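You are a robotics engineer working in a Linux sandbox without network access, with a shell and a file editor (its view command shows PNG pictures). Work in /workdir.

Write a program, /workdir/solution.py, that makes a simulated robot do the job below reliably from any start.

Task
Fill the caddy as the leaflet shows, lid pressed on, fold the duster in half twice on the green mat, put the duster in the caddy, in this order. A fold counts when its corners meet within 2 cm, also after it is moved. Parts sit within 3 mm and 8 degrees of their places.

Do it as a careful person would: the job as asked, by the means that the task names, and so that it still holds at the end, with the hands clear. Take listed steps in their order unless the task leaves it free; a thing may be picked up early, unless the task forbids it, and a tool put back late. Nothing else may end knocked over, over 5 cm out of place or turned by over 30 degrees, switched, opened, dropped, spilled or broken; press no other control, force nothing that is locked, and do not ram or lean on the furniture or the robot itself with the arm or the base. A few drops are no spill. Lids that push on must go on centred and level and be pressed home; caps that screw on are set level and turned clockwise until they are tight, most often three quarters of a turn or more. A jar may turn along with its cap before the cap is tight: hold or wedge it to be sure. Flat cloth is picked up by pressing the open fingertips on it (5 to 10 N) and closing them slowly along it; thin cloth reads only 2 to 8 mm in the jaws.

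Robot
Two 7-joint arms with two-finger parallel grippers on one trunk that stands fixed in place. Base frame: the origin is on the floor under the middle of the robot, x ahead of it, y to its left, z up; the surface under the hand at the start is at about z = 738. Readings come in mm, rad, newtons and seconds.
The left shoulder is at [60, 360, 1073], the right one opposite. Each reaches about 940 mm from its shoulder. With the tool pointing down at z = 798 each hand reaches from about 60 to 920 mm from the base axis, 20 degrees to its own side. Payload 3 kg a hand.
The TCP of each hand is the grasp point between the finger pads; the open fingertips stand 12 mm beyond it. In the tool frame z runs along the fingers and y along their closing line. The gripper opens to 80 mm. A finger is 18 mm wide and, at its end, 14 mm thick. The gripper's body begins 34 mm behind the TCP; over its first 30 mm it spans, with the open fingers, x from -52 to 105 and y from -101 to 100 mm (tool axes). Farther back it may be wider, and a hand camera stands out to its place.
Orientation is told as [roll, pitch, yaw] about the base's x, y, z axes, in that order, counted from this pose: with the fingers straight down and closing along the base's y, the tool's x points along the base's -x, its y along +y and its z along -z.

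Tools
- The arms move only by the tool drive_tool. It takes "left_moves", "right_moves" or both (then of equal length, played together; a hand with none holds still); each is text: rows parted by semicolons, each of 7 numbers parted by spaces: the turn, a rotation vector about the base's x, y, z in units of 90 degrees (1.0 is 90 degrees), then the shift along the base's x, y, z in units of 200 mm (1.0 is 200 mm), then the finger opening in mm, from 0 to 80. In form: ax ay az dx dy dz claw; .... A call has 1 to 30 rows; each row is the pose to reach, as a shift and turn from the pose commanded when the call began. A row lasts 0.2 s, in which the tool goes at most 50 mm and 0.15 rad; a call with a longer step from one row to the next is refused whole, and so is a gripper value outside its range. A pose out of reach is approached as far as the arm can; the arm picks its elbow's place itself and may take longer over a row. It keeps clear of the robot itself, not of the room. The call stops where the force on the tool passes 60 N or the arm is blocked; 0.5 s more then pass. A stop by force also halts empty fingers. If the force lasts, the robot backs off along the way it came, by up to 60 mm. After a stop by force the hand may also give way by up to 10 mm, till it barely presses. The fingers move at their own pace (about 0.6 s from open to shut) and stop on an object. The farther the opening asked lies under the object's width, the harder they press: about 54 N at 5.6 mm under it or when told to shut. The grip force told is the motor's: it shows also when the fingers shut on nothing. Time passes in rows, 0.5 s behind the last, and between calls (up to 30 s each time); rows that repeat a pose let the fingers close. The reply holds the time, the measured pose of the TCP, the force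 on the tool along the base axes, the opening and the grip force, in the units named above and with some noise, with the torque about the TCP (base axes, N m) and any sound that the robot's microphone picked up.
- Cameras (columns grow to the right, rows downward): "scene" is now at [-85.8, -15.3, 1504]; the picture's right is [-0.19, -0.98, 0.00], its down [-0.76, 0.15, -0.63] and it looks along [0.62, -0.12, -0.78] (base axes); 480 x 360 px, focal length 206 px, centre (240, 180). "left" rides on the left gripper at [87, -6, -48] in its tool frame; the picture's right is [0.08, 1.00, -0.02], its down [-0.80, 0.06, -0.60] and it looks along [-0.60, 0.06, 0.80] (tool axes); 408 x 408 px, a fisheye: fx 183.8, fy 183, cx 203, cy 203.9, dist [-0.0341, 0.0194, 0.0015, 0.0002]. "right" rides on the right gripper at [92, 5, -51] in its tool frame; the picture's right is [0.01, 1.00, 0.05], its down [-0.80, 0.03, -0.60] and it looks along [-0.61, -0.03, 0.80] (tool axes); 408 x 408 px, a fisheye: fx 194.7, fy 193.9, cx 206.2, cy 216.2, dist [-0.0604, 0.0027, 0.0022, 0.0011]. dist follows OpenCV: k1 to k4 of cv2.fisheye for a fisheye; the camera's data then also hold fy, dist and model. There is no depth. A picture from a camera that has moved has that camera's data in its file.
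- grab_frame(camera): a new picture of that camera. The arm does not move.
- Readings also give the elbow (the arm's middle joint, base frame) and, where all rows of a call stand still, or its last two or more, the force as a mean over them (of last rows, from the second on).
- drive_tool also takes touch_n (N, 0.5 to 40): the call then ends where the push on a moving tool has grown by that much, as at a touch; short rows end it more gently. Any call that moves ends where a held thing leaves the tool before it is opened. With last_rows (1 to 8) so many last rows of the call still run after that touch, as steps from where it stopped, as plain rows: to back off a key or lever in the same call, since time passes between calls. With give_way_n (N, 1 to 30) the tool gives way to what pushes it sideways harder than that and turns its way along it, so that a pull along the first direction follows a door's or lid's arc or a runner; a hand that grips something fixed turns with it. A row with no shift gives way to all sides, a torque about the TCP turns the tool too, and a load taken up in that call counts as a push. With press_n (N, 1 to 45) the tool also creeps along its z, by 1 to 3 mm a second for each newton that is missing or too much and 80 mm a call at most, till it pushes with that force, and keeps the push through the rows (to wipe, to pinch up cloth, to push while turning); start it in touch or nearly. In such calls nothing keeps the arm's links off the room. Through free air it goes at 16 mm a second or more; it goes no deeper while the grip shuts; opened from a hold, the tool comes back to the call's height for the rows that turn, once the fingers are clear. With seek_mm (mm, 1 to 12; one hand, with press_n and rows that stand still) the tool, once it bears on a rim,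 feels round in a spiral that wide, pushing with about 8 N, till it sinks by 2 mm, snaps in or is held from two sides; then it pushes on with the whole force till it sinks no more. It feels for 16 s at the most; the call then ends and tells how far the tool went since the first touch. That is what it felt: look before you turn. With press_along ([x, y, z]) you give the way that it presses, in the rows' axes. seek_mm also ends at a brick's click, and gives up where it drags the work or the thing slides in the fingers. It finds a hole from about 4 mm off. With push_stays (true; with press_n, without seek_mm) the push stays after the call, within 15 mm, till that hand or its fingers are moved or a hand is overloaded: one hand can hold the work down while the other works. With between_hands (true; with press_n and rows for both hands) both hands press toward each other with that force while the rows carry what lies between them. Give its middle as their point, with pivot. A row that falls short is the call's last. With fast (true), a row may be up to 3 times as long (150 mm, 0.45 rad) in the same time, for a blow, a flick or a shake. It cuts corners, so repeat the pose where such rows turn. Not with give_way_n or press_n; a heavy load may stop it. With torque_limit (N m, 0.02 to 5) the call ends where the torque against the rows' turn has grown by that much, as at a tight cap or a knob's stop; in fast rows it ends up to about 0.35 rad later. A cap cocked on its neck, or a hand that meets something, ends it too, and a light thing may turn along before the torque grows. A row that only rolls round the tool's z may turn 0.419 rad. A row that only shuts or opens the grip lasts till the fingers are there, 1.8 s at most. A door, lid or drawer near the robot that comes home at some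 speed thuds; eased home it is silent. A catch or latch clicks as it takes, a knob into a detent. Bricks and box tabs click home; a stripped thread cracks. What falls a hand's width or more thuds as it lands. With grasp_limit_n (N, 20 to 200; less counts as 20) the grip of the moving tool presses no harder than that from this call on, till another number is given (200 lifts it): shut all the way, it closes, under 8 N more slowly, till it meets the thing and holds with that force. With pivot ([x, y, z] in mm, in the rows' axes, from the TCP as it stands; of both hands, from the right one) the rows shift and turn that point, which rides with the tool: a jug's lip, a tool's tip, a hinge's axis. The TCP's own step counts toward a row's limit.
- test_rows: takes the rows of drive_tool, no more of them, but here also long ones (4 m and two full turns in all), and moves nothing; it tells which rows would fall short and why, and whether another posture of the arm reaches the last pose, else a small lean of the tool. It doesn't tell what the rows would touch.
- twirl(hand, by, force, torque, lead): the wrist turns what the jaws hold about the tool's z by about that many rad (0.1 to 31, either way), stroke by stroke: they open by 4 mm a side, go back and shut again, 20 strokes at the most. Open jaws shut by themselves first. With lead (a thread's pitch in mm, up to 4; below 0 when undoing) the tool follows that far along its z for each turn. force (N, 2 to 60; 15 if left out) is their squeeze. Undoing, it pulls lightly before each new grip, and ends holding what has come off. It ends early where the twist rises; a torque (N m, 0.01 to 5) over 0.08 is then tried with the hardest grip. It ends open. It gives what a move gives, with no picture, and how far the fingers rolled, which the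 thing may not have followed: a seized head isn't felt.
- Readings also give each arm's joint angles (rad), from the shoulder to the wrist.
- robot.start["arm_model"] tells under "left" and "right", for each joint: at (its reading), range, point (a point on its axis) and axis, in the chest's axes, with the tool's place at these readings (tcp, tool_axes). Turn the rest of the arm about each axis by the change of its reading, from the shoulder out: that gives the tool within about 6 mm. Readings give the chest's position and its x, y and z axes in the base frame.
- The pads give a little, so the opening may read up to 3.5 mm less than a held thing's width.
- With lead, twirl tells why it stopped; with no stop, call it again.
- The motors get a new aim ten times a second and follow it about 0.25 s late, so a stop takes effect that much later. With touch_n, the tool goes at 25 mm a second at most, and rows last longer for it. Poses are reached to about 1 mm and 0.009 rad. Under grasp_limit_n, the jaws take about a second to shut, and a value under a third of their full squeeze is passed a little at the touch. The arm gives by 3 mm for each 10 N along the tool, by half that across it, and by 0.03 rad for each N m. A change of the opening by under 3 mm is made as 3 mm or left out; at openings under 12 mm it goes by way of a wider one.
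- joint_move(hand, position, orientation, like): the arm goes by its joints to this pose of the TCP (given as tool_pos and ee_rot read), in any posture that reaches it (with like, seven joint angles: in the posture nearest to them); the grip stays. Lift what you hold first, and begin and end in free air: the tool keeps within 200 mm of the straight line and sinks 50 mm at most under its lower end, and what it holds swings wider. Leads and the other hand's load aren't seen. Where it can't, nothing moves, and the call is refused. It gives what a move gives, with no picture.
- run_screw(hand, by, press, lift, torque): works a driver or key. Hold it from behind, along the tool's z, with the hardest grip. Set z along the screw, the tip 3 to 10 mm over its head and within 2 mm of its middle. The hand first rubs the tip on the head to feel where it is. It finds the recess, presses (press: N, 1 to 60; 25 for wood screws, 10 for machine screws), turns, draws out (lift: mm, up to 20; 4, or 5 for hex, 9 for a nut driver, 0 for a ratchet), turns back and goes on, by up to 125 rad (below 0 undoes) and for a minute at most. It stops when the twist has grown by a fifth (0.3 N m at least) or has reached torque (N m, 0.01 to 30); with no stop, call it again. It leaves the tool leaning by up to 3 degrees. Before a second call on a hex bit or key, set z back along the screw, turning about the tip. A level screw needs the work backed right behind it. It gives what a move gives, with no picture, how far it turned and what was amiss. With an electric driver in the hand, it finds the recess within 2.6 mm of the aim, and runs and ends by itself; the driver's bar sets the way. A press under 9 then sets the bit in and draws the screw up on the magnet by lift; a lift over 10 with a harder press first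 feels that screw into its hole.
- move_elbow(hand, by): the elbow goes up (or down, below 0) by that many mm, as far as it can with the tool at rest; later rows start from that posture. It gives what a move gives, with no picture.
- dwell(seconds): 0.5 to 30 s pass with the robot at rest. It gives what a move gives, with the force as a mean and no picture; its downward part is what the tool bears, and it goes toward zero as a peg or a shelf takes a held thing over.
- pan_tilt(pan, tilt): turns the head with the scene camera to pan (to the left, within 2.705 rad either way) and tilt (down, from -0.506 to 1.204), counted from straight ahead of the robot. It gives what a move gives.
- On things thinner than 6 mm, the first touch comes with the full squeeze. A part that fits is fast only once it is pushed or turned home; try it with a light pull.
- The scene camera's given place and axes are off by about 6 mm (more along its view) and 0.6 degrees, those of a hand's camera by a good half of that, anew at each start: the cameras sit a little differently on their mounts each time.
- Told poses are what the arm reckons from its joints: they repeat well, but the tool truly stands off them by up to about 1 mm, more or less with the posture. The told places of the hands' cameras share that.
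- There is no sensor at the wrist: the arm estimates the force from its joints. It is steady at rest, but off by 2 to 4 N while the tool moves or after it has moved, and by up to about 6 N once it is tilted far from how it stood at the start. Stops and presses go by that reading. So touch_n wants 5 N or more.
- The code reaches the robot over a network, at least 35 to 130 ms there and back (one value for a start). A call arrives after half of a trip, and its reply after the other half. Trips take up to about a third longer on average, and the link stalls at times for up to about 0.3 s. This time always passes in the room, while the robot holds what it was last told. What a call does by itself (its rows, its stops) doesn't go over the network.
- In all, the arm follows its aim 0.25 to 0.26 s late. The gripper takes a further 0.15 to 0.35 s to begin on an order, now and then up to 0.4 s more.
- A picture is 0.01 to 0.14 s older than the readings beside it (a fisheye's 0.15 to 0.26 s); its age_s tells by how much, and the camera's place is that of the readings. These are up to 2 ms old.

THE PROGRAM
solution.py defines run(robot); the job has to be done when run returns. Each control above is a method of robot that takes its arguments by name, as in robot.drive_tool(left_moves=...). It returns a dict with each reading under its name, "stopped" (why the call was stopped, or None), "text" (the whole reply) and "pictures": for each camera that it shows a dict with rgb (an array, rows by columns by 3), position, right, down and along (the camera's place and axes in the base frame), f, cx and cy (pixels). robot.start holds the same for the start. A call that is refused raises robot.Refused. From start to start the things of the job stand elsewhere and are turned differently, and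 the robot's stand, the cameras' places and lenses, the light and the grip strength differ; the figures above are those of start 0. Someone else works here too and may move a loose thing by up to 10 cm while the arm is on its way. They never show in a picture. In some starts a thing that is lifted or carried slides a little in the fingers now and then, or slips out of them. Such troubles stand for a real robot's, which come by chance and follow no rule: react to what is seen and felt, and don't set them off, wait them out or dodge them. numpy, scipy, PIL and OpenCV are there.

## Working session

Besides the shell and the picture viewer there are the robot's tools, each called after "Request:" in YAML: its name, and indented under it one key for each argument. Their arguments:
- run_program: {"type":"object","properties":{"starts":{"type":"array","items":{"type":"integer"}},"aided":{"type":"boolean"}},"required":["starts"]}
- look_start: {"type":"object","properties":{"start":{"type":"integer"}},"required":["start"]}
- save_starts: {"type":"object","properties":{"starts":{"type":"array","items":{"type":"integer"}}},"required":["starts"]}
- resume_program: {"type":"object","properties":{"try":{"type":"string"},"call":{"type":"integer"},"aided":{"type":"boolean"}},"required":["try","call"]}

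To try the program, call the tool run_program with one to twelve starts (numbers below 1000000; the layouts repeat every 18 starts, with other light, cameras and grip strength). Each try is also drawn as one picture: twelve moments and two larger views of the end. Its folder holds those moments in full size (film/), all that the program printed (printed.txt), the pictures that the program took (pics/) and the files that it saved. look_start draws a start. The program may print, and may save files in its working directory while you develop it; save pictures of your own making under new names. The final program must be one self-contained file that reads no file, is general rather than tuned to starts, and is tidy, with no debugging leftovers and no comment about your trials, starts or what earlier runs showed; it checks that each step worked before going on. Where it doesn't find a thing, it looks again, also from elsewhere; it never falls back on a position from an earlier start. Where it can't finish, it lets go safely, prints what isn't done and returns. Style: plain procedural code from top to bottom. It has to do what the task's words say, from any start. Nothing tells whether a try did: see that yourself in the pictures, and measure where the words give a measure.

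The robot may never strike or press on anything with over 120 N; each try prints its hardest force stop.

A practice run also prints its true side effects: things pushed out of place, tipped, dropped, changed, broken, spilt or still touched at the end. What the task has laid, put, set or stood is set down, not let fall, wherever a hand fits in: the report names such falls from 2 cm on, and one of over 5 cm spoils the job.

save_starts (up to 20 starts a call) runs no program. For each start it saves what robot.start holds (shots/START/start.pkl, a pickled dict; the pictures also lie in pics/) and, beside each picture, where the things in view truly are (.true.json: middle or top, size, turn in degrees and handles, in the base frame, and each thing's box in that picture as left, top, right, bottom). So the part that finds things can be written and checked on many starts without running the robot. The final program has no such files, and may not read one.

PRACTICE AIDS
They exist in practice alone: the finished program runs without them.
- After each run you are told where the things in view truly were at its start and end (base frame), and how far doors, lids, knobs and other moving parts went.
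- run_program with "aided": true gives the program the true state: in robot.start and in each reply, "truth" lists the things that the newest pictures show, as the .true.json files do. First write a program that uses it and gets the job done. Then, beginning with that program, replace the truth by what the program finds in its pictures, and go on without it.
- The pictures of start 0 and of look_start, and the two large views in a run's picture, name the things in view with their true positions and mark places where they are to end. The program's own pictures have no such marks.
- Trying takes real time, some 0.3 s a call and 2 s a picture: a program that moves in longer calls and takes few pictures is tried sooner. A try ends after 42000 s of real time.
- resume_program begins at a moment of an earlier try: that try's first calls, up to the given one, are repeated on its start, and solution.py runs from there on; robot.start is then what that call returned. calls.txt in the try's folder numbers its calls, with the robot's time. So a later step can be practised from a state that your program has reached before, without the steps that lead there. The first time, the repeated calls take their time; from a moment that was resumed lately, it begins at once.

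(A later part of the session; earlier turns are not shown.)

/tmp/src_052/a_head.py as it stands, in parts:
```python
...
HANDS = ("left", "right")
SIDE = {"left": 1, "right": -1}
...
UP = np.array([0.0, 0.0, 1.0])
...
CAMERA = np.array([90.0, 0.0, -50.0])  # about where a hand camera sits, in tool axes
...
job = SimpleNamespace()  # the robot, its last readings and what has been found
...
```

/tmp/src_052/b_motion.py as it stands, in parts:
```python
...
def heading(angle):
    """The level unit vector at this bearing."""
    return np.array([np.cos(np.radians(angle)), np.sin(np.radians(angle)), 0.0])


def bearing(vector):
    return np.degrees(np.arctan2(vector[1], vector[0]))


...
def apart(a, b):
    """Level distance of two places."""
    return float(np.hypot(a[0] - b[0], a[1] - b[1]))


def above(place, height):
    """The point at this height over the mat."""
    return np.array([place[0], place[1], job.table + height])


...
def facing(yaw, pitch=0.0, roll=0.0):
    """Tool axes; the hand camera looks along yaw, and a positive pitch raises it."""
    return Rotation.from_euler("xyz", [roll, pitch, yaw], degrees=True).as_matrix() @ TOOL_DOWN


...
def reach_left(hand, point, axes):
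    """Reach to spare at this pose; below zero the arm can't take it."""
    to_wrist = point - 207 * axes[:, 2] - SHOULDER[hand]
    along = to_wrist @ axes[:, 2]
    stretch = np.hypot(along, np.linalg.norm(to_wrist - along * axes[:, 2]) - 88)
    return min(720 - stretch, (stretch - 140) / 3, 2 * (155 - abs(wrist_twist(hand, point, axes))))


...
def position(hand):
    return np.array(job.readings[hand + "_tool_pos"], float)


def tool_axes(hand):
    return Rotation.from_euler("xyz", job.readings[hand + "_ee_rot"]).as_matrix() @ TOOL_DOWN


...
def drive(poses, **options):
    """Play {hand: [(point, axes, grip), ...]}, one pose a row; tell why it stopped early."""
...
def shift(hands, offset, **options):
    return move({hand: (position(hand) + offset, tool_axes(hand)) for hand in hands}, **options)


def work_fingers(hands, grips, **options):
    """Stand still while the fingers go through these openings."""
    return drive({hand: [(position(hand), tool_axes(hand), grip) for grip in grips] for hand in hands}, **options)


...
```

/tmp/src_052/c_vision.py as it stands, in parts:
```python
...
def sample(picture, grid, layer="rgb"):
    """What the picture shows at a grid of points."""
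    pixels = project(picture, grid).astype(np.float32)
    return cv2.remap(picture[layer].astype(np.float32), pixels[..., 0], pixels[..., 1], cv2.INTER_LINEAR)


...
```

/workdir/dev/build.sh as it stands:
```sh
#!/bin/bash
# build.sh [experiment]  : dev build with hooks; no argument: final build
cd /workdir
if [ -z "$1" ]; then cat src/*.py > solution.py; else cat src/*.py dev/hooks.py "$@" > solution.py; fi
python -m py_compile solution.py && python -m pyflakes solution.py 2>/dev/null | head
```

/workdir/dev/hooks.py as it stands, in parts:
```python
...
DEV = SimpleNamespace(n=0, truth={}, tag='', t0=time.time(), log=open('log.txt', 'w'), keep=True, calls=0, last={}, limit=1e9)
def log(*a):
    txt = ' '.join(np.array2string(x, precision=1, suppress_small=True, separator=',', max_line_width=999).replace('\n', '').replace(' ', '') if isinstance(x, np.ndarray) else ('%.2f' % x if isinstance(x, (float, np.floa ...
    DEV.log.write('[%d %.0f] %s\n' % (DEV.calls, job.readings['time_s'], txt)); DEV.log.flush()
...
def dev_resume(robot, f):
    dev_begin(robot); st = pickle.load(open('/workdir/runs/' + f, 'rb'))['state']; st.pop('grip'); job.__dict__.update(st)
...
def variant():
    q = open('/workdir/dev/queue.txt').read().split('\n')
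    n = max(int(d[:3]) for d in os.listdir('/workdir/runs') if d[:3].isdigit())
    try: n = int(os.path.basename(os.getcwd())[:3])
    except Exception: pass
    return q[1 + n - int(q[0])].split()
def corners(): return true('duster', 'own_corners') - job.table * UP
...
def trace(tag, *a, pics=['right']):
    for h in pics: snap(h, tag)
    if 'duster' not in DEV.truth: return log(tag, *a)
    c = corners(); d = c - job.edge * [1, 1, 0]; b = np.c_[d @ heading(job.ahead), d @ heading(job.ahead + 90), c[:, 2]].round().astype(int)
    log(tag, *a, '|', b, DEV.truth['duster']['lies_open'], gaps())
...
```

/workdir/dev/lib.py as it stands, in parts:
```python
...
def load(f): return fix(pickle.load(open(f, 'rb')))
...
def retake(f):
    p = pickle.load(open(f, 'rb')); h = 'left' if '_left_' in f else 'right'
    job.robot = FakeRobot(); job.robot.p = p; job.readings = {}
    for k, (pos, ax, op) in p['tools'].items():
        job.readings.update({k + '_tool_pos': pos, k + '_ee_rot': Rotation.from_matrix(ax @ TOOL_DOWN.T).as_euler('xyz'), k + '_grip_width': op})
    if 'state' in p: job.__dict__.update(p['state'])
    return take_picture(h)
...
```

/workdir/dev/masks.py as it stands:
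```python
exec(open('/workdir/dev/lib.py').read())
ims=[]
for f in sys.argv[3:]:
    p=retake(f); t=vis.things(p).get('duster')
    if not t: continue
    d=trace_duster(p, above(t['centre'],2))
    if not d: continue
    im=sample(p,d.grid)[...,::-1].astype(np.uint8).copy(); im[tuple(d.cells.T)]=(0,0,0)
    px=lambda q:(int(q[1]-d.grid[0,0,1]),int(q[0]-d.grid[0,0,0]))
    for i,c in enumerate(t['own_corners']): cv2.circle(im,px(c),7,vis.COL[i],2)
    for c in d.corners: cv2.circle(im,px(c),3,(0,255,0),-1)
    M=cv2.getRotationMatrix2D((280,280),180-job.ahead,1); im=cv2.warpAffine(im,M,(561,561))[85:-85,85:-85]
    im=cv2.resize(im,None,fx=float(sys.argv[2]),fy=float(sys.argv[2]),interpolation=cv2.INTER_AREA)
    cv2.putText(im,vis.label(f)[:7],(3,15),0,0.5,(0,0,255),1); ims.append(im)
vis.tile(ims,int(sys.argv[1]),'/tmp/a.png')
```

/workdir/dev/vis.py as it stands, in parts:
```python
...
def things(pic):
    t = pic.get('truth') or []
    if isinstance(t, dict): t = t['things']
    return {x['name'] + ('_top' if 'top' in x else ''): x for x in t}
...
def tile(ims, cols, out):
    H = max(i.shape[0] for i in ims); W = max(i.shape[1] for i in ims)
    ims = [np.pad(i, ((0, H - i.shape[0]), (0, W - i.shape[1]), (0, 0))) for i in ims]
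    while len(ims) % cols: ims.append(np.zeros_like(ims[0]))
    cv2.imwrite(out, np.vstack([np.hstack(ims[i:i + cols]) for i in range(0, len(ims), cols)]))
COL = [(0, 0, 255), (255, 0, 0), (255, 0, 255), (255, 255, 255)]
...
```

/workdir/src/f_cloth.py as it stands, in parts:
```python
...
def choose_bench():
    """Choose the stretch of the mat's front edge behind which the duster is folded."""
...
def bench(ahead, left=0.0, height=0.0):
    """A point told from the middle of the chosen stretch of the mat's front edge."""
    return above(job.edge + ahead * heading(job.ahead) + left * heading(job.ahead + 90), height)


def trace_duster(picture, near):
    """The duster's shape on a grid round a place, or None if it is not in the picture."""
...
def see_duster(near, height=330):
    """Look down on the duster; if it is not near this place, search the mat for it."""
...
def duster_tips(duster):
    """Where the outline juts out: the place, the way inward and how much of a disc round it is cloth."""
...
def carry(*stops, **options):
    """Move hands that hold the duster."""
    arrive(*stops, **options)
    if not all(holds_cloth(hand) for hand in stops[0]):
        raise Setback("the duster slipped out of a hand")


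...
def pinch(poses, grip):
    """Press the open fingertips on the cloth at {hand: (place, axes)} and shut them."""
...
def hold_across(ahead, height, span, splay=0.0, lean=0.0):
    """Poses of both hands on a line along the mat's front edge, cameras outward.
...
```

```bash
cd /workdir; for s in 0 1 3 5 6 9 11 12 13 14 15 16; do echo "== $s: $(grep -E 'FILLED|shaken|untuck|stroke|pull|slide|SETBACK|ONCE|TWICE|STOWED|patted|CRASH|stack pinched' runs/057_start$s/log.txt | sed -E 's/\|.*\]\] /|/; s/^\[[0-9]+ ([0-9]+)\] //; s/shaken.*\|([0-9.]+) .*/sh\1/; s/SETBACK [a-z_]+ (.{0,28}).*/!\1/' | tr '\n' ';' | cut -c1-700)"; done
```

```text
== 0: !stopped in row 1 (right hand;!the fingers do not hold the ;FILLED;!a hand did not get to its pl;!a hand did not get to its pl;!a hand did not get to its pl;!a hand did not get to its pl;CRASH ^^^^^^^^^^^^^^^^^^^^^^^^^^^;
== 1: FILLED;!a hand did not get to its pl;sh0.38;!the duster did not fall open;sh0.69;untuck;pull;ONCE 157.21 245.36 |0.39 [189,170,9,14,182,178];TWICE 183.35 158.68 |0.26 [40,104,45,69,43,103];stack pinched 4.00 |0.19 [25,84,75,35,55,14];STOWED |0.20 [37,99,92,40,59,25];patted |0.21 [94,107,113,45,72,103];
== 3: FILLED;!a hand did not get to its pl;!a hand did not get to its pl;!a hand did not get to its pl;!a hand did not get to its pl;CRASH ^^^^^^^^^^^^^^^^^^^^^^^^^^^;
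== 5: !stopped in row 5 (right hand;FILLED;sh0.44;!the duster did not fall open;sh0.74;pull;pull;pull;ONCE 160.58 289.77 |0.48 [275,288,14,24,287,277];TWICE 153.40 159.58 |0.26 [19,4,11,20,23,12];stack pinched 6.40 |0.17 [32,12,24,21,31,28];STOWED |0.24 [30,3,16,24,26,16];patted |0.24 [23,2,13,22,22,14];
== 6: !stopped in row 5 (left hand);FILLED;!stopped in row 2 (right hand;!the fingers did not get hold;sh0.44;!the duster did not fall open;sh0.46;!the duster did not fall open;CRASH er, 4); persist(stow_duster, 1);
== 9: FILLED;!a hand did not get to its pl;!a hand did not get to its pl;!a hand did not get to its pl;!a hand did not get to its pl;CRASH ^^^^^^^^^^^^^^^^^^^^^^^^^^^;
== 11: FILLED;sh0.46;!the duster did not fall open;!the fingers did not get hold;!the fingers did not get hold;!the fingers did not get hold;CRASH olution.py", line 1173, in spread_duster;
== 12: !the fingers met something on;FILLED;!a hand did not get to its pl;!a hand did not get to its pl;!a hand did not get to its pl;!a hand did not get to its pl;CRASH ^^^^^^^^^^^^^^^^^^^^^^^^^^^;
== 13: FILLED;!a hand did not get to its pl;!a hand did not get to its pl;!a hand did not get to its pl;!a hand did not get to its pl;CRASH ^^^^^^^^^^^^^^^^^^^^^^^^^^^;
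== 14: FILLED;!a hand did not get to its pl;!a hand did not get to its pl;!a hand did not get to its pl;!a hand did not get to its pl;CRASH ^^^^^^^^^^^^^^^^^^^^^^^^^^^;
== 15: FILLED;!stopped in row 2 (right hand;!the duster's second corner i;sh0.43;!the duster did not fall open;!a hand did not get to its pl;CRASH ^^^^^^^^^^^^^^^^^^^^^^^^^^^;
== 16: !stopped in row 18 (right han;!the tin was not found;!the tin was not found;!the tin was not found;!the tin was not found;!the tin was not found;!the tin was not found;CRASH lose_tin, stand_brush): persist(step, 7);
```

```bash
cd /workdir && for s in 0 5 6 15 16; do echo "== $s"; grep -E -A1 'STOP|SOUND' runs/057_start$s/log.txt | grep -v '^--' | grep -v SETBACK | cut -c1-230 | head -9; done; grep -h proud runs/057_*/log.txt | cut -c1-40 | tr '\n' ' '; for s in 0 3 9 12 13 14; do ls runs/057_start$s | grep snap | tr '\n' ' '; echo; done | cut -c1-200; grep -A12 FILLED runs/057_start0/log.txt | cut -c1-200
```

```text
== 0
[34 44] STOP arrive<travel<travel_to_best stopped in row 1 (right hand): the arm was blocked (arm near the robot's body); the commanded pose is now the 
[38 48] STOP empty_hands<persist stopped in row 1 (right hand): the arm was blocked (arm near the robot's body); the commanded pose is now the 
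[76 104] calib 12 [3.4,1.9,1.6] [-0.1,-0.2,-0.1] 3.73
== 5
[78 109] STOP arrive<travel<travel_to_best stopped in row 5 (right hand): the held thing left the tool; the commanded pose is now the measured one
== 6
[65 83] STOP arrive<travel<travel_to_best stopped in row 5 (left hand): the held thing left the tool; the commanded pose is now the measured one
[205 325] STOP arrive<hover<pinch stopped in row 2 (right hand): the force on the tool passed its limit at 60 N (the readings are from after the
== 15
[175 253] STOP arrive<hover<pinch stopped in row 2 (right hand): the force on the tool passed its limit at 65 N (the readings are from after the
== 16
[66 81] STOP arrive<travel<travel_to_best stopped in row 18 (right hand): the held thing left the tool; the commanded pose is now the measured one
[162 213] lid proud -3.80 [-0.6,1.7,3.2] [101 132] lid proud -3.90 [1.3,0.8,6.] [106 136] lid proud -3.27 [1.6,0.3,2.7] [126 177] lid proud -4.11 [0.7,0.4,2.5] [88 111] lid proud -3.71 [0.6,0.9,6.8] [110 155] lid proud -3.00 [-0.7,-1.2,0.4 [100 134] lid proud -3.74 [-0.1,1.1,3.4] [100 144] lid proud -3.93 [-1.6,2.6,4.1] [126 176] lid proud -3.58 [-0.2,0.,3.6] [127 181] lid proud -4.92 [-0.8,-0.1,2.4 [101 133] lid proud -3.82 [-1.6,-0.3,4.3 snap_060_right_filled.pkl snap_085_right_end.pkl 
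snap_041_right_filled.pkl snap_066_right_end.pkl 
snap_041_right_filled.pkl snap_066_right_end.pkl 
snap_048_right_filled.pkl snap_073_right_end.pkl 
snap_040_right_filled.pkl snap_065_right_end.pkl 
snap_041_right_filled.pkl snap_066_right_end.pkl 
[214 290] FILLED
[228 304] SETBACK fold_duster a hand did not get to its place
[246 317] SETBACK fold_duster a hand did not get to its place
[264 329] SETBACK fold_duster a hand did not get to its place
[282 342] SETBACK fold_duster a hand did not get to its place
[286 345] CRASH ^^^^^^^^^^^^^^^^^^^^^^^^^^^
  File "solution.py", line 533, in travel
    arrive(*route(hand, point, axes), step=25 if hand in job.load else 40, **options)
    ~~~~~~^^^^^^^^^^^^^^^^^^^^^^^^^^^^^^^^^^^^^^^^^^^^^^^^^^^^^^^^^^^^^^^^^^^^^^^^^^^
  File "solution.py", line 179, in arrive
    raise Setback(stopped or "a hand did not get to its place")
<run_path>.Setback: a hand did not get to its place
```

```bash
cd /workdir && for s in 1 5 6 11 15; do echo "== $s"; grep -E 'seen [0-9]|pinched|stretched|shaken|SETBACK fold' runs/057_start$s/log.txt | cut -c1-170 | head -9; done; ls runs/057_start{1,5,11} | grep snap | cut -c6-30 | tr '\n' ' ' | cut -c1-1500
```

```text
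== 1
[170 230] seen 22987 0.29 0.28 106.53 | [[168,200,0],[214,135,3],[61,144,0],[30,189,0]] 0.24 [80,55,153,139,121,192]
[174 240] pinched 2.50 | [[168,200,0],[205,136,25],[61,144,0],[28,188,0]] 0.24 [78,55,146,140,121,185]
[179 248] SETBACK fold_duster a hand did not get to its place
[206 293] seen 26489 0.25 0.17 274.18 | [[147,-71,0],[234,-128,20],[121,96,0],[211,141,3]] 0.29 [106,100,252,221,169,270]
[210 302] pinched 2.50 | [[147,-71,0],[237,-120,21],[121,96,0],[211,141,3]] 0.29 [105,100,246,221,169,263]
[214 311] pinched 2.20 | [[146,-72,0],[237,-120,21],[123,96,0],[212,141,12]] 0.28 [106,101,245,224,169,263]
[218 315] stretched 232.12 0.20 | [[160,-16,112],[120,-127,339],[140,47,174],[121,140,327]] 0.19 [256,180,241,269,91,267]
[224 333] shaken 32965 [12.,50.6,35.1,2.2] | [[73,2,4],[319,-120,12],[113,57,1],[309,147,3]] 0.38 [275,216,272,277,68,267]
[224 333] SETBACK fold_duster the duster did not fall open
== 5
[191 274] seen 23831 0.30 0.24 73.82 | [[258,64,0],[249,-1,21],[58,-8,0],[108,112,0]] 0.26 [69,130,192,158,213,182]
[195 285] pinched 3.00 | [[262,39,2],[245,-5,31],[58,-7,0],[109,112,0]] 0.25 [55,129,190,169,209,182]
[203 298] pinched 1.80 | [[320,-105,34],[248,-150,87],[82,-4,0],[195,69,9]] 0.30 [99,135,238,216,261,238]
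[207 303] stretched 224.63 0.35 | [[207,-93,193],[110,-127,348],[94,22,144],[120,131,325]] 0.31 [186,213,253,274,168,259]
[213 320] shaken 39791 [3.,18.1,25.5,19.9] | [[317,-106,0],[260,-130,1],[73,62,0],[308,129,2]] 0.44 [62,244,268,235,296,264]
[213 320] SETBACK fold_duster the duster did not fall open
[239 361] seen 41865 0.28 0.21 231.94 | [[66,-103,0],[40,-31,0],[273,122,0],[318,-97,2]] 0.47 [77,224,279,252,306,286]
[243 371] pinched 2.00 | [[66,-103,0],[40,-31,0],[273,121,0],[310,-93,22]] 0.46 [77,219,278,245,305,278]
[251 384] pinched 2.50 | [[86,-108,0],[59,-29,0],[288,118,15],[320,-100,79]] 0.42 [84,230,273,248,304,282]
== 6
[195 300] seen 29621 0.32 0.28 111.76 | [[246,88,0],[252,-18,0],[73,74,24],[52,162,2]] 0.32 [106,93,203,208,175,269]
[199 312] pinched 2.60 | [[246,88,0],[254,-6,0],[73,74,24],[52,162,2]] 0.31 [94,93,199,208,175,262]
[205 326] SETBACK fold_duster stopped in row 2 (right hand): the force on the tool passed its limit at 60 N (the reading
[228 360] seen 42140 0.31 0.20 318.12 | [[252,-167,0],[297,-167,0],[49,-66,0],[119,90,1]] 0.46 [45,171,268,289,226,312]
[232 372] pinched 2.60 | [[252,-167,0],[303,-156,1],[49,-66,0],[119,90,1]] 0.46 [52,171,269,289,226,306]
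[236 383] pinched 0.00 | [[256,-154,0],[303,-156,1],[48,-60,0],[123,95,0]] 0.41 [47,172,272,282,228,309]
[236 383] SETBACK fold_duster the fingers did not get hold of the duster
[254 410] seen 41640 0.30 0.22 328.27 | [[256,-154,0],[295,-175,0],[49,-59,0],[120,97,1]] 0.45 [45,172,272,285,228,324]
[258 420] pinched 2.60 | [[256,-154,0],[283,-176,0],[49,-59,0],[120,97,1]] 0.45 [35,172,262,285,228,318]
== 11
[172 242] seen 24039 0.30 0.26 72.09 | [[265,64,1],[243,-4,14],[50,6,1],[102,118,1]] 0.26 [72,123,194,171,222,187]
[176 252] pinched 2.00 | [[264,64,1],[235,-7,28],[50,6,2],[102,118,2]] 0.26 [81,123,187,170,221,184]
[183 267] pinched 2.30 | [[262,-122,24],[208,-150,80],[75,25,3],[173,81,4]] 0.31 [83,112,232,222,238,246]
[186 271] stretched 224.60 0.15 | [[164,-82,135],[109,-124,343],[119,47,154],[177,98,314]] 0.21 [219,178,255,255,138,235]
[192 290] shaken 37510 [6.6,28.1,32.1,20.7] | [[77,-52,13],[283,-140,33],[105,78,1],[271,48,1]] 0.46 [225,169,283,219,133,191]
[192 290] SETBACK fold_duster the duster did not fall open
[218 333] seen 37452 0.28 0.29 148.03 | [[275,74,12],[57,92,14],[295,-52,1],[214,-118,1]] 0.47 [219,104,279,202,129,263]
[222 344] pinched 0.00 | [[275,74,12],[57,92,14],[295,-51,1],[215,-117,1]] 0.47 [219,104,278,201,128,263]
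[222 344] SETBACK fold_duster the fingers did not get hold of the duster
== 15
[166 235] seen 22948 0.28 0.26 97.91 | [[240,100,1],[234,21,8],[75,55,1],[53,110,1]] 0.25 [80,59,162,187,171,201]
[170 244] pinched 2.50 | [[241,102,1],[234,24,0],[75,55,1],[53,110,1]] 0.24 [78,59,162,189,173,201]
[175 254] SETBACK fold_duster stopped in row 2 (right hand): the force on the tool passed its limit at 65 N (the reading
[202 298] seen 26564 0.17 0.32 95.52 | [[264,83,1],[290,91,12],[100,-49,1],[21,-31,1]] 0.30 [29,81,236,269,210,296]
[206 312] pinched 4.80 | [[272,69,1],[290,104,12],[105,-48,1],[29,-38,1]] 0.29 [41,77,240,266,204,297]
[210 318] SETBACK fold_duster the duster's second corner is not in view
[240 367] seen 20953 0.26 0.28 240.16 | [[205,33,8],[210,68,1],[168,-81,1],[105,-97,1]] 0.23 [37,65,155,164,119,196]
[244 375] pinched 2.60 | [[205,33,8],[210,68,1],[184,-77,1],[108,-101,9]] 0.22 [37,80,148,165,112,198]
[251 390] pinched 6.60 | [[212,43,3],[200,78,0],[202,-78,51],[120,-108,8]] 0.22 [37,97,165,177,131,203]
041_right_filled.pkl 048_right_see_duster.pkl 049_right_see_duster.pkl 050_right_pinched.pkl 051_left_shake_out.pkl 058_right_see_duster.pkl 059_right_see_duster.pkl 060_right_pinched.pkl 061_left_pinched.pkl 062_right_stretched.pkl 063_right_see_duster.pkl 070_right_see_duster.pkl 071_right_see_duster.pkl 072_right_pinched.pkl 073_left_pinched.pkl 074_right_stretched.pkl 075_right_see_duster.pkl 076_right_see_duster.pkl 077_right_see_duster.pkl 078_right_measure_corners 079_right_measure_corners 080_right_measure_corners 081_right_measure_corners 082_right_see_duster.pkl 083_right_measure_corners 084_right_measure_corners 085_right_measure_corners 086_right_measure_corners 087_right_pinched.pkl 088_left_hang.pkl 089_right_hang.pkl 090_right_see_duster.pkl 091_right_see_duster.pkl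 092_right_measure_corners 093_right_measure_corners 094_right_measure_corners 095_right_measure_corners 096_right_pinched.pkl 097_left_hang.pkl 098_right_hang.pkl 099_right_see_duster.pkl 100_right_see_duster.pkl 101_right_stack pinched.p 102_right_lifted.pkl 103_right_over.pkl 104_right_STOWED.pkl 105_right_stow_duster.pkl 106_right_patted.pkl 107_right_end.pkl 041_right_filled.pkl 048_right_see_duster.pkl 049_right_pinched.pkl 050_left_shake_out.pkl 051_left_pinched.pkl 052_right_stretched.pkl 053_right_see_duster.pkl 060_right_see_duster.pkl 061_right_see_duster.pkl 062_right_pinched.pkl 069_right_see_duster.pkl 070_right_pinched.pkl 077_right_see_duster.pkl 078_right_pinched.pkl 079_right_end.pk
```

```bash
cd /workdir && cat > /tmp/t.py <<'E'
exec(open('/workdir/dev/lib.py').read())
for s in (0,3,9,12,13,14,1,5):
    p=retake(glob.glob(f'/workdir/runs/057_start{s}/snap*end.pkl')[0]); ax=facing(job.ahead,10); t=above(bench(170),330)-ax@CAMERA
    print(s, round(job.ahead), job.edge.round(), t.round(), position('right').round(), position('left').round(), round(reach_left('right',t,ax)))
E
python /tmp/t.py; python dev/vis.py raw /tmp/a.png 6 150 1.4 runs/057_start1/snap_0{49,50,51,59,62,63}* $(ls runs/057_start5/snap* | sed -n 2,7p) $(ls runs/057_start11/snap* | sed -n '2,7p;9,10p') $(ls runs/057_start15/snap* | sed -n 2,5p) $(ls runs/057_start6/snap* | sed -n 2,7p)
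```

```text
0 -1 [359.   9. 738.] [ 608.    4. 1003.] [ 513. -394. 1008.] [ 471.  520. 1068.] 101
3 -11 [468. 127. 742.] [ 713.   79. 1007.] [ 527. -433. 1025.] [ 470.  520. 1072.] -21
9 3 [438. 109. 753.] [ 688.  124. 1018.] [ 672.   88. 1022.] [ 470.  520. 1083.] -33
12 2 [343.  41. 741.] [ 593.   50. 1006.] [ 515. -340. 1009.] [ 470.  520. 1072.] 87
13 -10 [424. 109. 746.] [ 670.   67. 1011.] [ 522. -374. 1013.] [ 470.  520. 1076.] 20
14 -10 [368.  94. 746.] [ 614.   51. 1011.] [ 496. -383. 1014.] [ 471.  518. 1076.] 74
1 9 [342. -37. 738.] [ 589.    0. 1003.] [ 694. -317.  886.] [ 470.  520. 1068.] 116
5 34 [361.  12. 735.] [ 568.  153. 1000.] [ 844. -231.  884.] [ 470.  520. 1065.] 34
```

View /tmp/a.png

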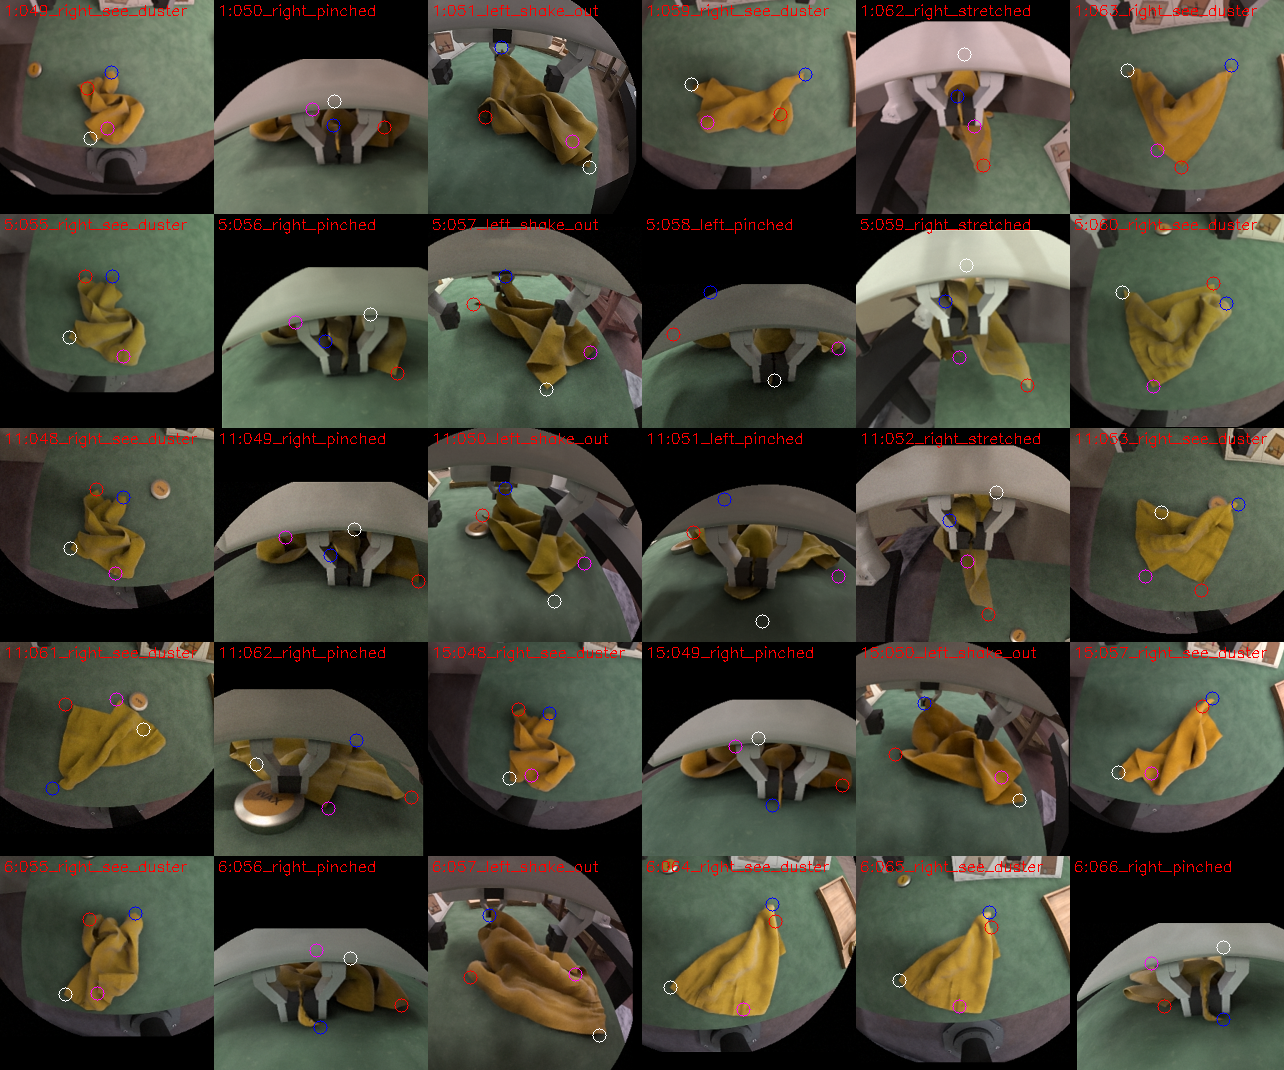

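```bash
cd /workdir && grep -h ' brush ' runs/057_start{0,3,12,13,14,1,5,6,11,15,9}/log.txt | sed -E 's/.*\] (-?[0-9.]+ \[.*)$/\1/'; ls runs/057_start0/film | head -20 | tr '\n' ' '; python - <<'E'
import pickle,cv2,glob,numpy as np
s=pickle.load(open('shots/0/start.pkl','rb'))
m=s['arm_model']['right']; print(m if not isinstance(m,dict) else [ (j['range']) for j in m['joints']] if 'joints' in m else m.keys())
ims=[cv2.resize(cv2.imread(sorted(glob.glob(f'runs/057_start{k}/film/*'))[i]),(420,315)) for k in (0,12) for i in (8,10,11)]
cv2.imwrite('/tmp/a.png',np.vstack([np.hstack(ims[:3]),np.hstack(ims[3:])]))
E
```

```text
-2.23 [1.,-1.,-1.9,2.7,-2.6,0.3,1.3]
32.55 [-2.1,1.2,1.2,2.6,-2.,0.3,0.4]
35.48 [1.3,-0.9,-2.,2.6,-2.5,0.,1.]
14.34 [1.1,-0.9,-1.9,2.6,-2.6,0.1,1.3]
17.90 [0.8,-0.9,-2.,2.7,-2.5,-0.,1.]
27.95 [1.4,-0.8,-2.,2.8,-0.2,-0.3,-1.2]
3.90 [-0.9,1.,0.9,1.7,-0.,0.2,-1.1]
-12.94 [-2.,1.1,1.3,2.6,-2.4,0.5,1.2]
183.04 [1.5,-0.6,-1.8,2.5,-0.5,1.4,-2.7]
-9.68 [-1.,1.1,0.9,1.7,-0.2,0.2,-1.]
9.29 [-1.2,0.7,1.,2.2,-2.6,0.1,1.7]
00_0s.png 01_25s.png 02_46s.png 03_70s.png 04_93s.png 05_112s.png 06_139s.png 07_167s.png 08_200s.png 09_258s.png 10_303s.png 11_345s.png dict_keys(['at', 'range', 'point', 'axis', 'slides', 'tcp', 'tool_axes'])
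```

View /tmp/a.png

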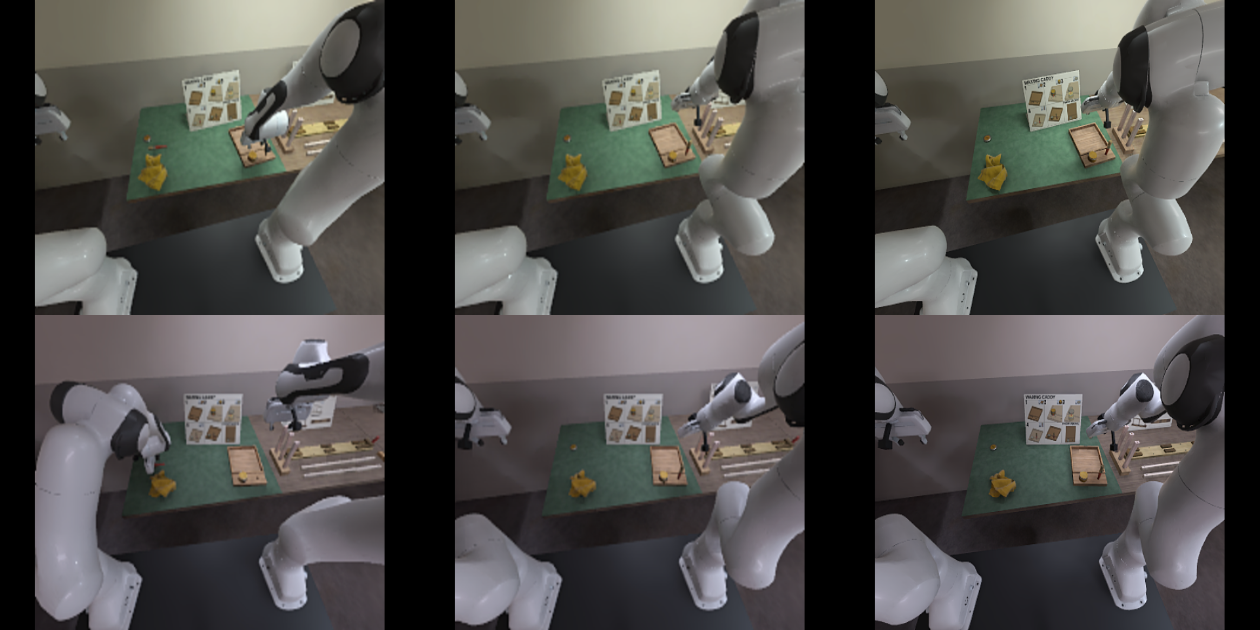

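```bash
cd /workdir && ls runs/04[0-9]*/snap* runs/039_start0/snap* | cut -d/ -f2- | sed 's/snap_//; s/.pkl//' | awk -F/ '{a[$1]=a[$1]" "$2} END{for(k in a) print k, substr(a[k],length(a[k])-120)}' | sort | head -4; cat > /tmp/t.py <<'E'
exec(open('/workdir/dev/lib.py').read())
ims=[]
fs=sorted(glob.glob('/workdir/runs/039_*/snap*heap*.pkl'))+[sorted(glob.glob(f'/workdir/runs/057_start{s}/snap*see_duster.pkl'))[0] for s in (1,6)]
for f in fs:
    p=retake(f); choose_bench(); t=vis.things(p)['duster']; d=trace_duster(p, above(t['centre'],3)); c=np.array(t['own_corners'])
    im=sample(p,d.grid)[...,::-1].astype(np.uint8).copy()
    px=lambda q:(int(q[1]-d.grid[0,0,1]),int(q[0]-d.grid[0,0,0]))
    for i,q in enumerate(c): cv2.circle(im,px(q),7,vis.COL[i],1)
    out=[]
    for tip in duster_tips(d):
        cv2.circle(im,px(tip.place),3,(0,255,0),-1); k=np.linalg.norm((c-tip.place)[:,:2],axis=1)
        out.append('%s:%.2f'%(k.argmin() if k.min()<22 else 'x',tip.cover))
    print(f.split('/')[3],out, [round(apart(c[i],c[(i+1)%4])) for i in range(4)])
    ims.append(im[::-1,::-1][130:-130,170:-170])
vis.tile(ims,7,'/tmp/a.png')
E
python /tmp/t.py
```

```text
039_start0 nd_brush 056_left_survey 057_right_survey 058_left_survey 059_right_survey 060_left_survey 061_right_survey 062_right_end
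042_start0 _pinched 004_right_pinched 005_left_hang 006_right_hang 007_left_laid 008_right_laid 009_left_released 010_right_released
043_start0 _pinched 004_right_pinched 005_left_hang 006_right_hang 007_left_laid 008_right_laid 009_left_released 010_right_released
044_start0 _pinched 004_right_pinched 005_left_hang 006_right_hang 007_left_laid 008_right_laid 009_left_released 010_right_released
057_start1 ['x:0.41', 'x:0.33', 'x:0.42', '1:0.27', 'x:0.27', 'x:0.36', '3:0.34'] [80, 153, 55, 139]
057_start6 ['x:0.39', 'x:0.43', '1:0.28', '0:0.32', '3:0.31', 'x:0.40'] [106, 201, 90, 208]
```

View /tmp/a.png

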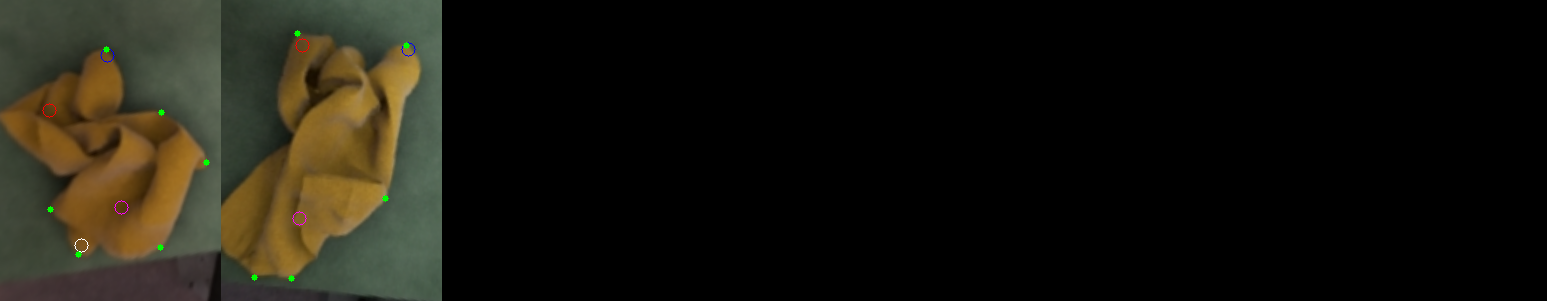

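```bash
cd /workdir && cat dev/x_collect.py | tail -8; ls runs/*/snap*duster*.pkl | grep -v see_duster | cut -d/ -f2- | tr '\n' ' ' | cut -c1-700
```

```text
        p = c - 108 * heading(a) + s * heading(a + 90)
        go('right', above(p + 90 * heading(a), 85), facing(a), hold=1); snap('right', nm)
    go('right', np.array([450., -350, 1000]), facing(0))
    for nm, hh in (('wax tin', 100), ('tin lid', 100), ('wax brush', 100)):
        p = true(nm); R = facing(bearing(p - SHOULDER['left']) - 170)
        go('left', above(p - 87 * R[:, 0], hh + 30), R); go('left', above(p - 87 * R[:, 0], hh), R, hold=1); snap('left', nm.split()[1])
    log(robot.test_rows(left_moves='0 0 0 0 0 0.2 80; 0 0 0 4 0 0 80'))
    log(robot.test_rows(left_moves='0 0 0 0 0 0.2 80'))
004_start0/snap_009_left_duster.pkl 057_start1/snap_105_right_stow_duster.pkl 057_start5/snap_112_right_stow_duster.pkl 
```

```bash
cd /workdir && cat > /tmp/t.py <<'E'
exec(open('/workdir/dev/lib.py').read())
ims=[]; keep=[]
for r in sorted(glob.glob('/workdir/runs/039_*')+glob.glob('/workdir/runs/037_start[136]*')):
    best=(1e9,None)
    for f in glob.glob(r+'/snap*'):
        p=pickle.load(open(f,'rb')); t=vis.things(p).get('duster')
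        if t and 'mat' in p['state'] and p['state']['caddy'] is not None:
            e=np.array(p['position'])-t['centre']; q=np.hypot(e[0]+30,e[1])/e[2]+(e[2]<230)
            best=min(best,(q,f))
    f=best[1]; p=retake(f); choose_bench(); t=vis.things(p)['duster']; d=trace_duster(p, above(t['centre'],3)); c=np.array(t['own_corners']); keep.append(f)
    im=sample(p,d.grid)[...,::-1].astype(np.uint8).copy()
    px=lambda q:(int(q[1]-d.grid[0,0,1]),int(q[0]-d.grid[0,0,0]))
    for i,q in enumerate(c): cv2.circle(im,px(q),7,vis.COL[i],1)
    out=[]
    for tip in duster_tips(d):
        cv2.circle(im,px(tip.place),3,(0,255,0),-1); k=np.linalg.norm((c-tip.place)[:,:2],axis=1)
        out.append('%s:%.2f'%(k.argmin() if k.min()<22 else 'x',tip.cover))
    print(f.split('/')[3][9:],' '.join(out), [round(apart(c[i],c[(i+1)%4])) for i in range(4)])
    im=cv2.convertScaleAbs(im[::-1,::-1][140:-140,150:-150],alpha=1.4); cv2.putText(im,r.split('start')[1],(3,15),0,0.5,(0,0,255),1); ims.append(im)
vis.tile(ims,6,'/tmp/a.png'); open('/workdir/dev/heaps.txt','w').write('\n'.join(keep))
E
python /tmp/t.py
```

```text
1 x:0.38 x:0.37 1:0.30 0:0.29 x:0.41 x:0.37 3:0.31 [80, 153, 55, 139]
16 x:0.30 x:0.43 1:0.25 0:0.26 3:0.31 x:0.35 [72, 167, 120, 130]
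3 x:0.29 x:0.40 x:0.38 1:0.24 0:0.31 3:0.31 x:0.42 [73, 201, 147, 149]
6 x:0.39 x:0.42 1:0.28 0:0.32 3:0.32 [97, 200, 90, 206]
0 x:0.44 1:0.24 0:0.27 x:0.40 3:0.30 x:0.34 [82, 198, 134, 134]
10 x:0.38 x:0.33 x:0.37 1:0.26 0:0.25 3:0.31 [90, 147, 86, 127]
11 x:0.24 1:0.26 0:0.29 3:0.22 [71, 194, 123, 171]
13 x:0.35 x:0.32 1:0.29 0:0.30 3:0.32 x:0.34 [89, 119, 82, 92]
15 x:0.38 x:0.37 1:0.28 0:0.25 x:0.42 3:0.29 [82, 163, 59, 185]
17 x:0.34 x:0.43 1:0.27 x:0.32 x:0.43 x:0.33 [62, 179, 38, 136]
2 3:0.33 x:0.36 x:0.34 1:0.31 0:0.26 [65, 96, 101, 181]
4 x:0.39 1:0.27 x:0.34 3:0.30 x:0.39 [76, 167, 70, 126]
5 x:0.32 x:0.44 x:0.41 x:0.35 1:0.27 0:0.33 x:0.32 x:0.42 [66, 191, 130, 158]
7 x:0.39 1:0.25 0:0.33 3:0.30 x:0.39 [76, 180, 118, 88]
8 x:0.32 x:0.43 1:0.25 0:0.27 3:0.32 x:0.36 [80, 170, 91, 131]
9 x:0.32 x:0.37 1:0.25 0:0.26 x:0.30 x:0.37 [87, 160, 117, 127]
```

View /tmp/a.png

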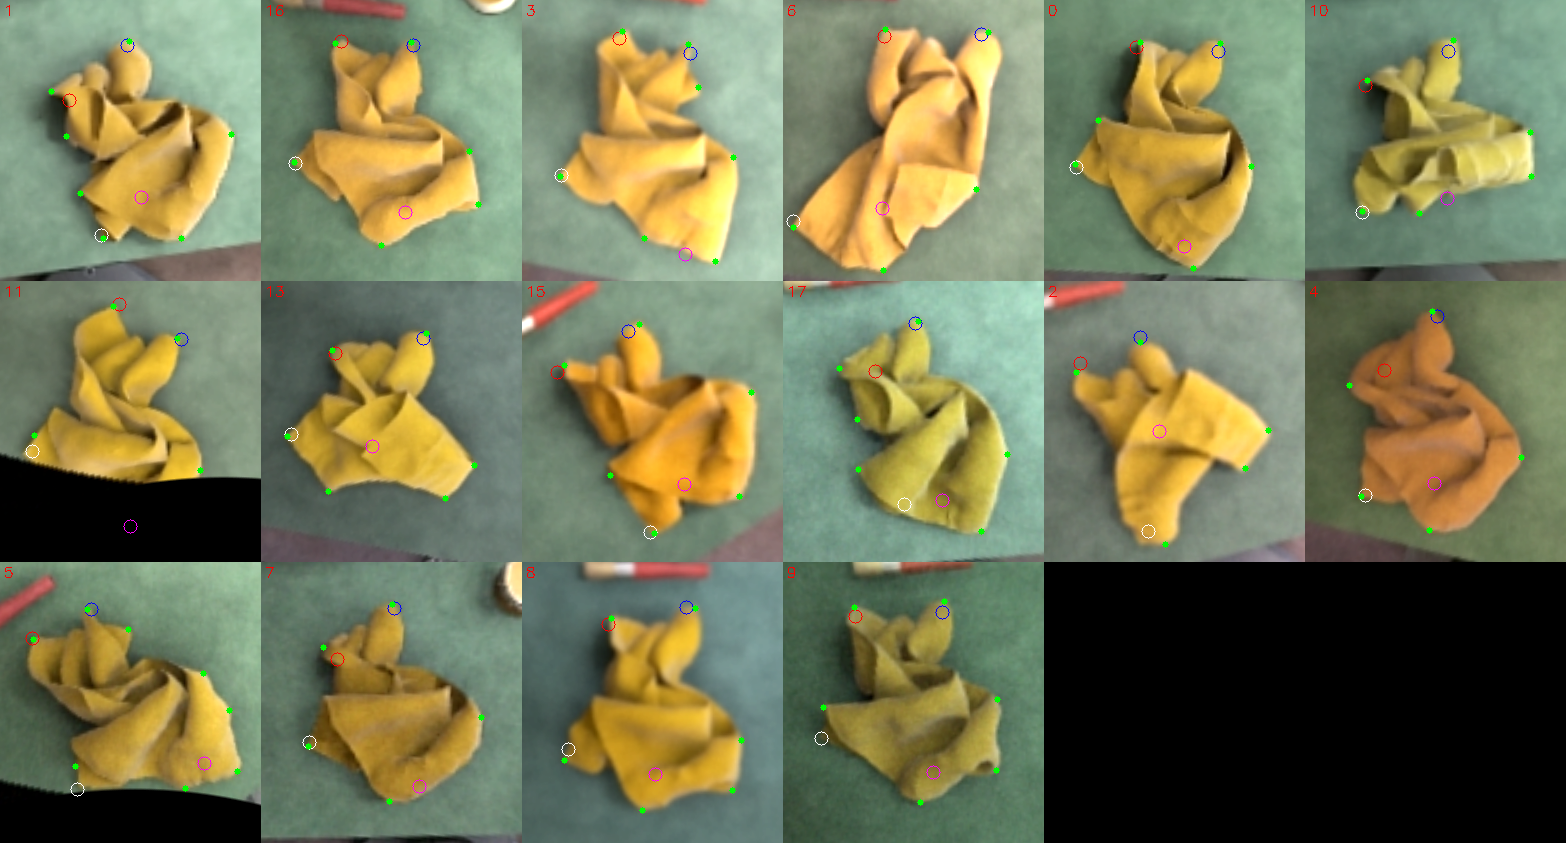

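```bash
cd /workdir && grep -E 'faults|measured|pull|hang| at |ONCE|turned|TWICE' runs/057_start5/log.txt | cut -c1-150; python dev/masks.py 6 0.6 $(ls runs/057_start5/snap*see_duster* | tail -10) $(ls runs/057_start1/snap*see_duster* | tail -9 | head -2)
```

```text
[78 109] STOP arrive<travel<travel_to_best stopped in row 5 (right hand): the held thing left the tool; the commanded pose is now the measured one
[263 409] faults [9.,7.,3.,0.] | [[56,-158,0],[36,67,0],[312,135,8],[327,-111,20]] 0.74 [226,246,284,277,389,342]
[275 425] measured [[312,132,15],[32,91,13],[55,-157,3],[328,-108,16]] 30
[275 425] pull
[282 444] faults [7.,3.,4.,2.] | [[63,-161,0],[27,75,0],[305,139,6],[338,-119,21]] 0.79 [239,260,286,279,386,367]
[294 460] measured [[306,136,14],[25,93,17],[62,-162,2],[335,-119,19]] 10
[294 460] pull
[301 479] faults [7.,3.,4.,1.] | [[53,-158,0],[24,77,0],[301,143,6],[334,-135,20]] 0.82 [237,280,285,283,391,376]
[313 494] measured [[302,139,14],[24,95,17],[52,-159,3],[327,-128,22]] 13
[313 494] pull
[320 512] faults [7.,4.,6.,2.] | [[59,-159,0],[26,74,0],[299,141,6],[339,-140,20]] 0.83 [235,283,281,282,384,380]
[332 528] measured [[301,137,14],[26,92,16],[58,-159,2],[333,-132,21]] 3
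[336 539] at [[168,84,15],[195,-133,14]]
[339 542] hang 219.14 | [[111,-126,40],[61,123,33],[121,155,31],[130,-130,18]] 0.13 [255,285,68,30,281,263]
[345 560] ONCE 160.58 289.77 | [[59,-128,3],[49,147,3],[41,158,0],[35,-130,0]] 0.48 [275,288,14,24,287,277]
[365 592] turned 288.82 159.70 | [[31,50,3],[307,64,3],[317,72,0],[28,74,0]] 0.48 [277,289,13,24,288,279]
[369 604] at [[170,56,15],[171,-56,14]]
[373 609] hang 111.96 | [[68,45,34],[134,70,46],[105,70,22],[74,63,25]] 0.13 [71,31,38,22,47,63]
[379 626] TWICE 153.40 159.58 | [[36,40,11],[38,55,0],[29,60,3],[27,56,3]] 0.26 [19,4,11,20,23,12]
```

View /tmp/a.png

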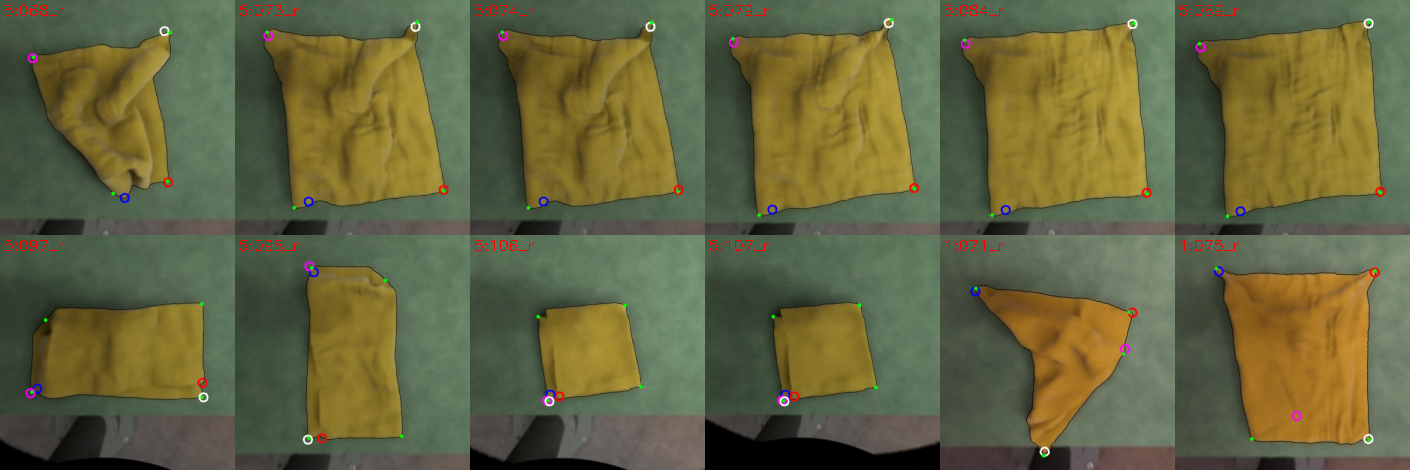

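```bash
cd /workdir && grep -E 'pinched' runs/057_start5/log.txt | tail -3 | cut -c1-150; cat > dev/x_try.py <<'E'
def run(robot):
    dev_resume(robot, '050_start4/snap_023_right_see_duster.pkl'); DEV.limit = job.readings['time_s'] + 200
    op, r, H = map(float, variant()); log('variant', op, r, H)
    d = see_duster(bench(180)); trace('flat', pics=[])
    out = {h: heading(d.yaw + 180 - 45 * SIDE[h]) for h in HANDS}
    pinch({h: (corners()[i] - r * out[h], facing(bearing(-out[h]))) for h, i in zip(HANDS, (0, 3))}, op)
    span = apart(position('left'), position('right')) - 0.6 * op
    carry(hold_across(80, 100, span, -45), hold_across(80, 320, span, -45), step=25); trace('hang', span, pics=HANDS)
    carry(*(hold_across(a, h, span, -45) for a, h in ((-45, 320), (-45, H), (235, H))), step=25); trace('dragged', pics=HANDS)
    def over(short, height):
        c = corners(); o = {h: heading(job.ahead + 180 - 45 * SIDE[h]) for h in HANDS}
        return {h: (above(c[i] - (r + 0.4 * op) * o[h] + short * heading(job.ahead), height), facing(bearing(-o[h]))) for h, i in zip(HANDS, (1, 2))}
    carry(over(70, 120), over(25, 70), step=15); trace('near', pics=HANDS)
    carry(over(0, 30), step=10); trace('over', pics=HANDS)
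    carry(over(0, 19), step=10)
    work_fingers(HANDS, [0] * 3, press_n=4)
    drive({h: [(position(h) + k * 0.4 * op * tool_axes(h)[:, 0], tool_axes(h), op) for k in (0, 0.3, 0.6, 1, 1)] for h in HANDS}, press_n=4)
    trace('opened', pics=HANDS)
    shift(HANDS, 70 * UP); trace('released', pics=HANDS)
    see_duster(bench(120), 280)
E
printf "58\n36 26 160\n" > dev/queue.txt; dev/build.sh dev/x_try.py
```

```text
[336 539] pinched 1.90 2.60 | [[80,-161,0],[47,78,0],[278,138,5],[327,-143,21]] 0.73 [241,286,239,249,359,357]
[369 604] pinched 6.90 2.90 | [[45,43,3],[286,66,4],[300,73,1],[36,65,0]] 0.43 [242,264,16,24,257,250]
[386 643] stack pinched 6.40 | [[39,28,26],[48,58,19],[36,55,40],[34,43,39]] 0.17 [32,12,24,21,31,28]
```

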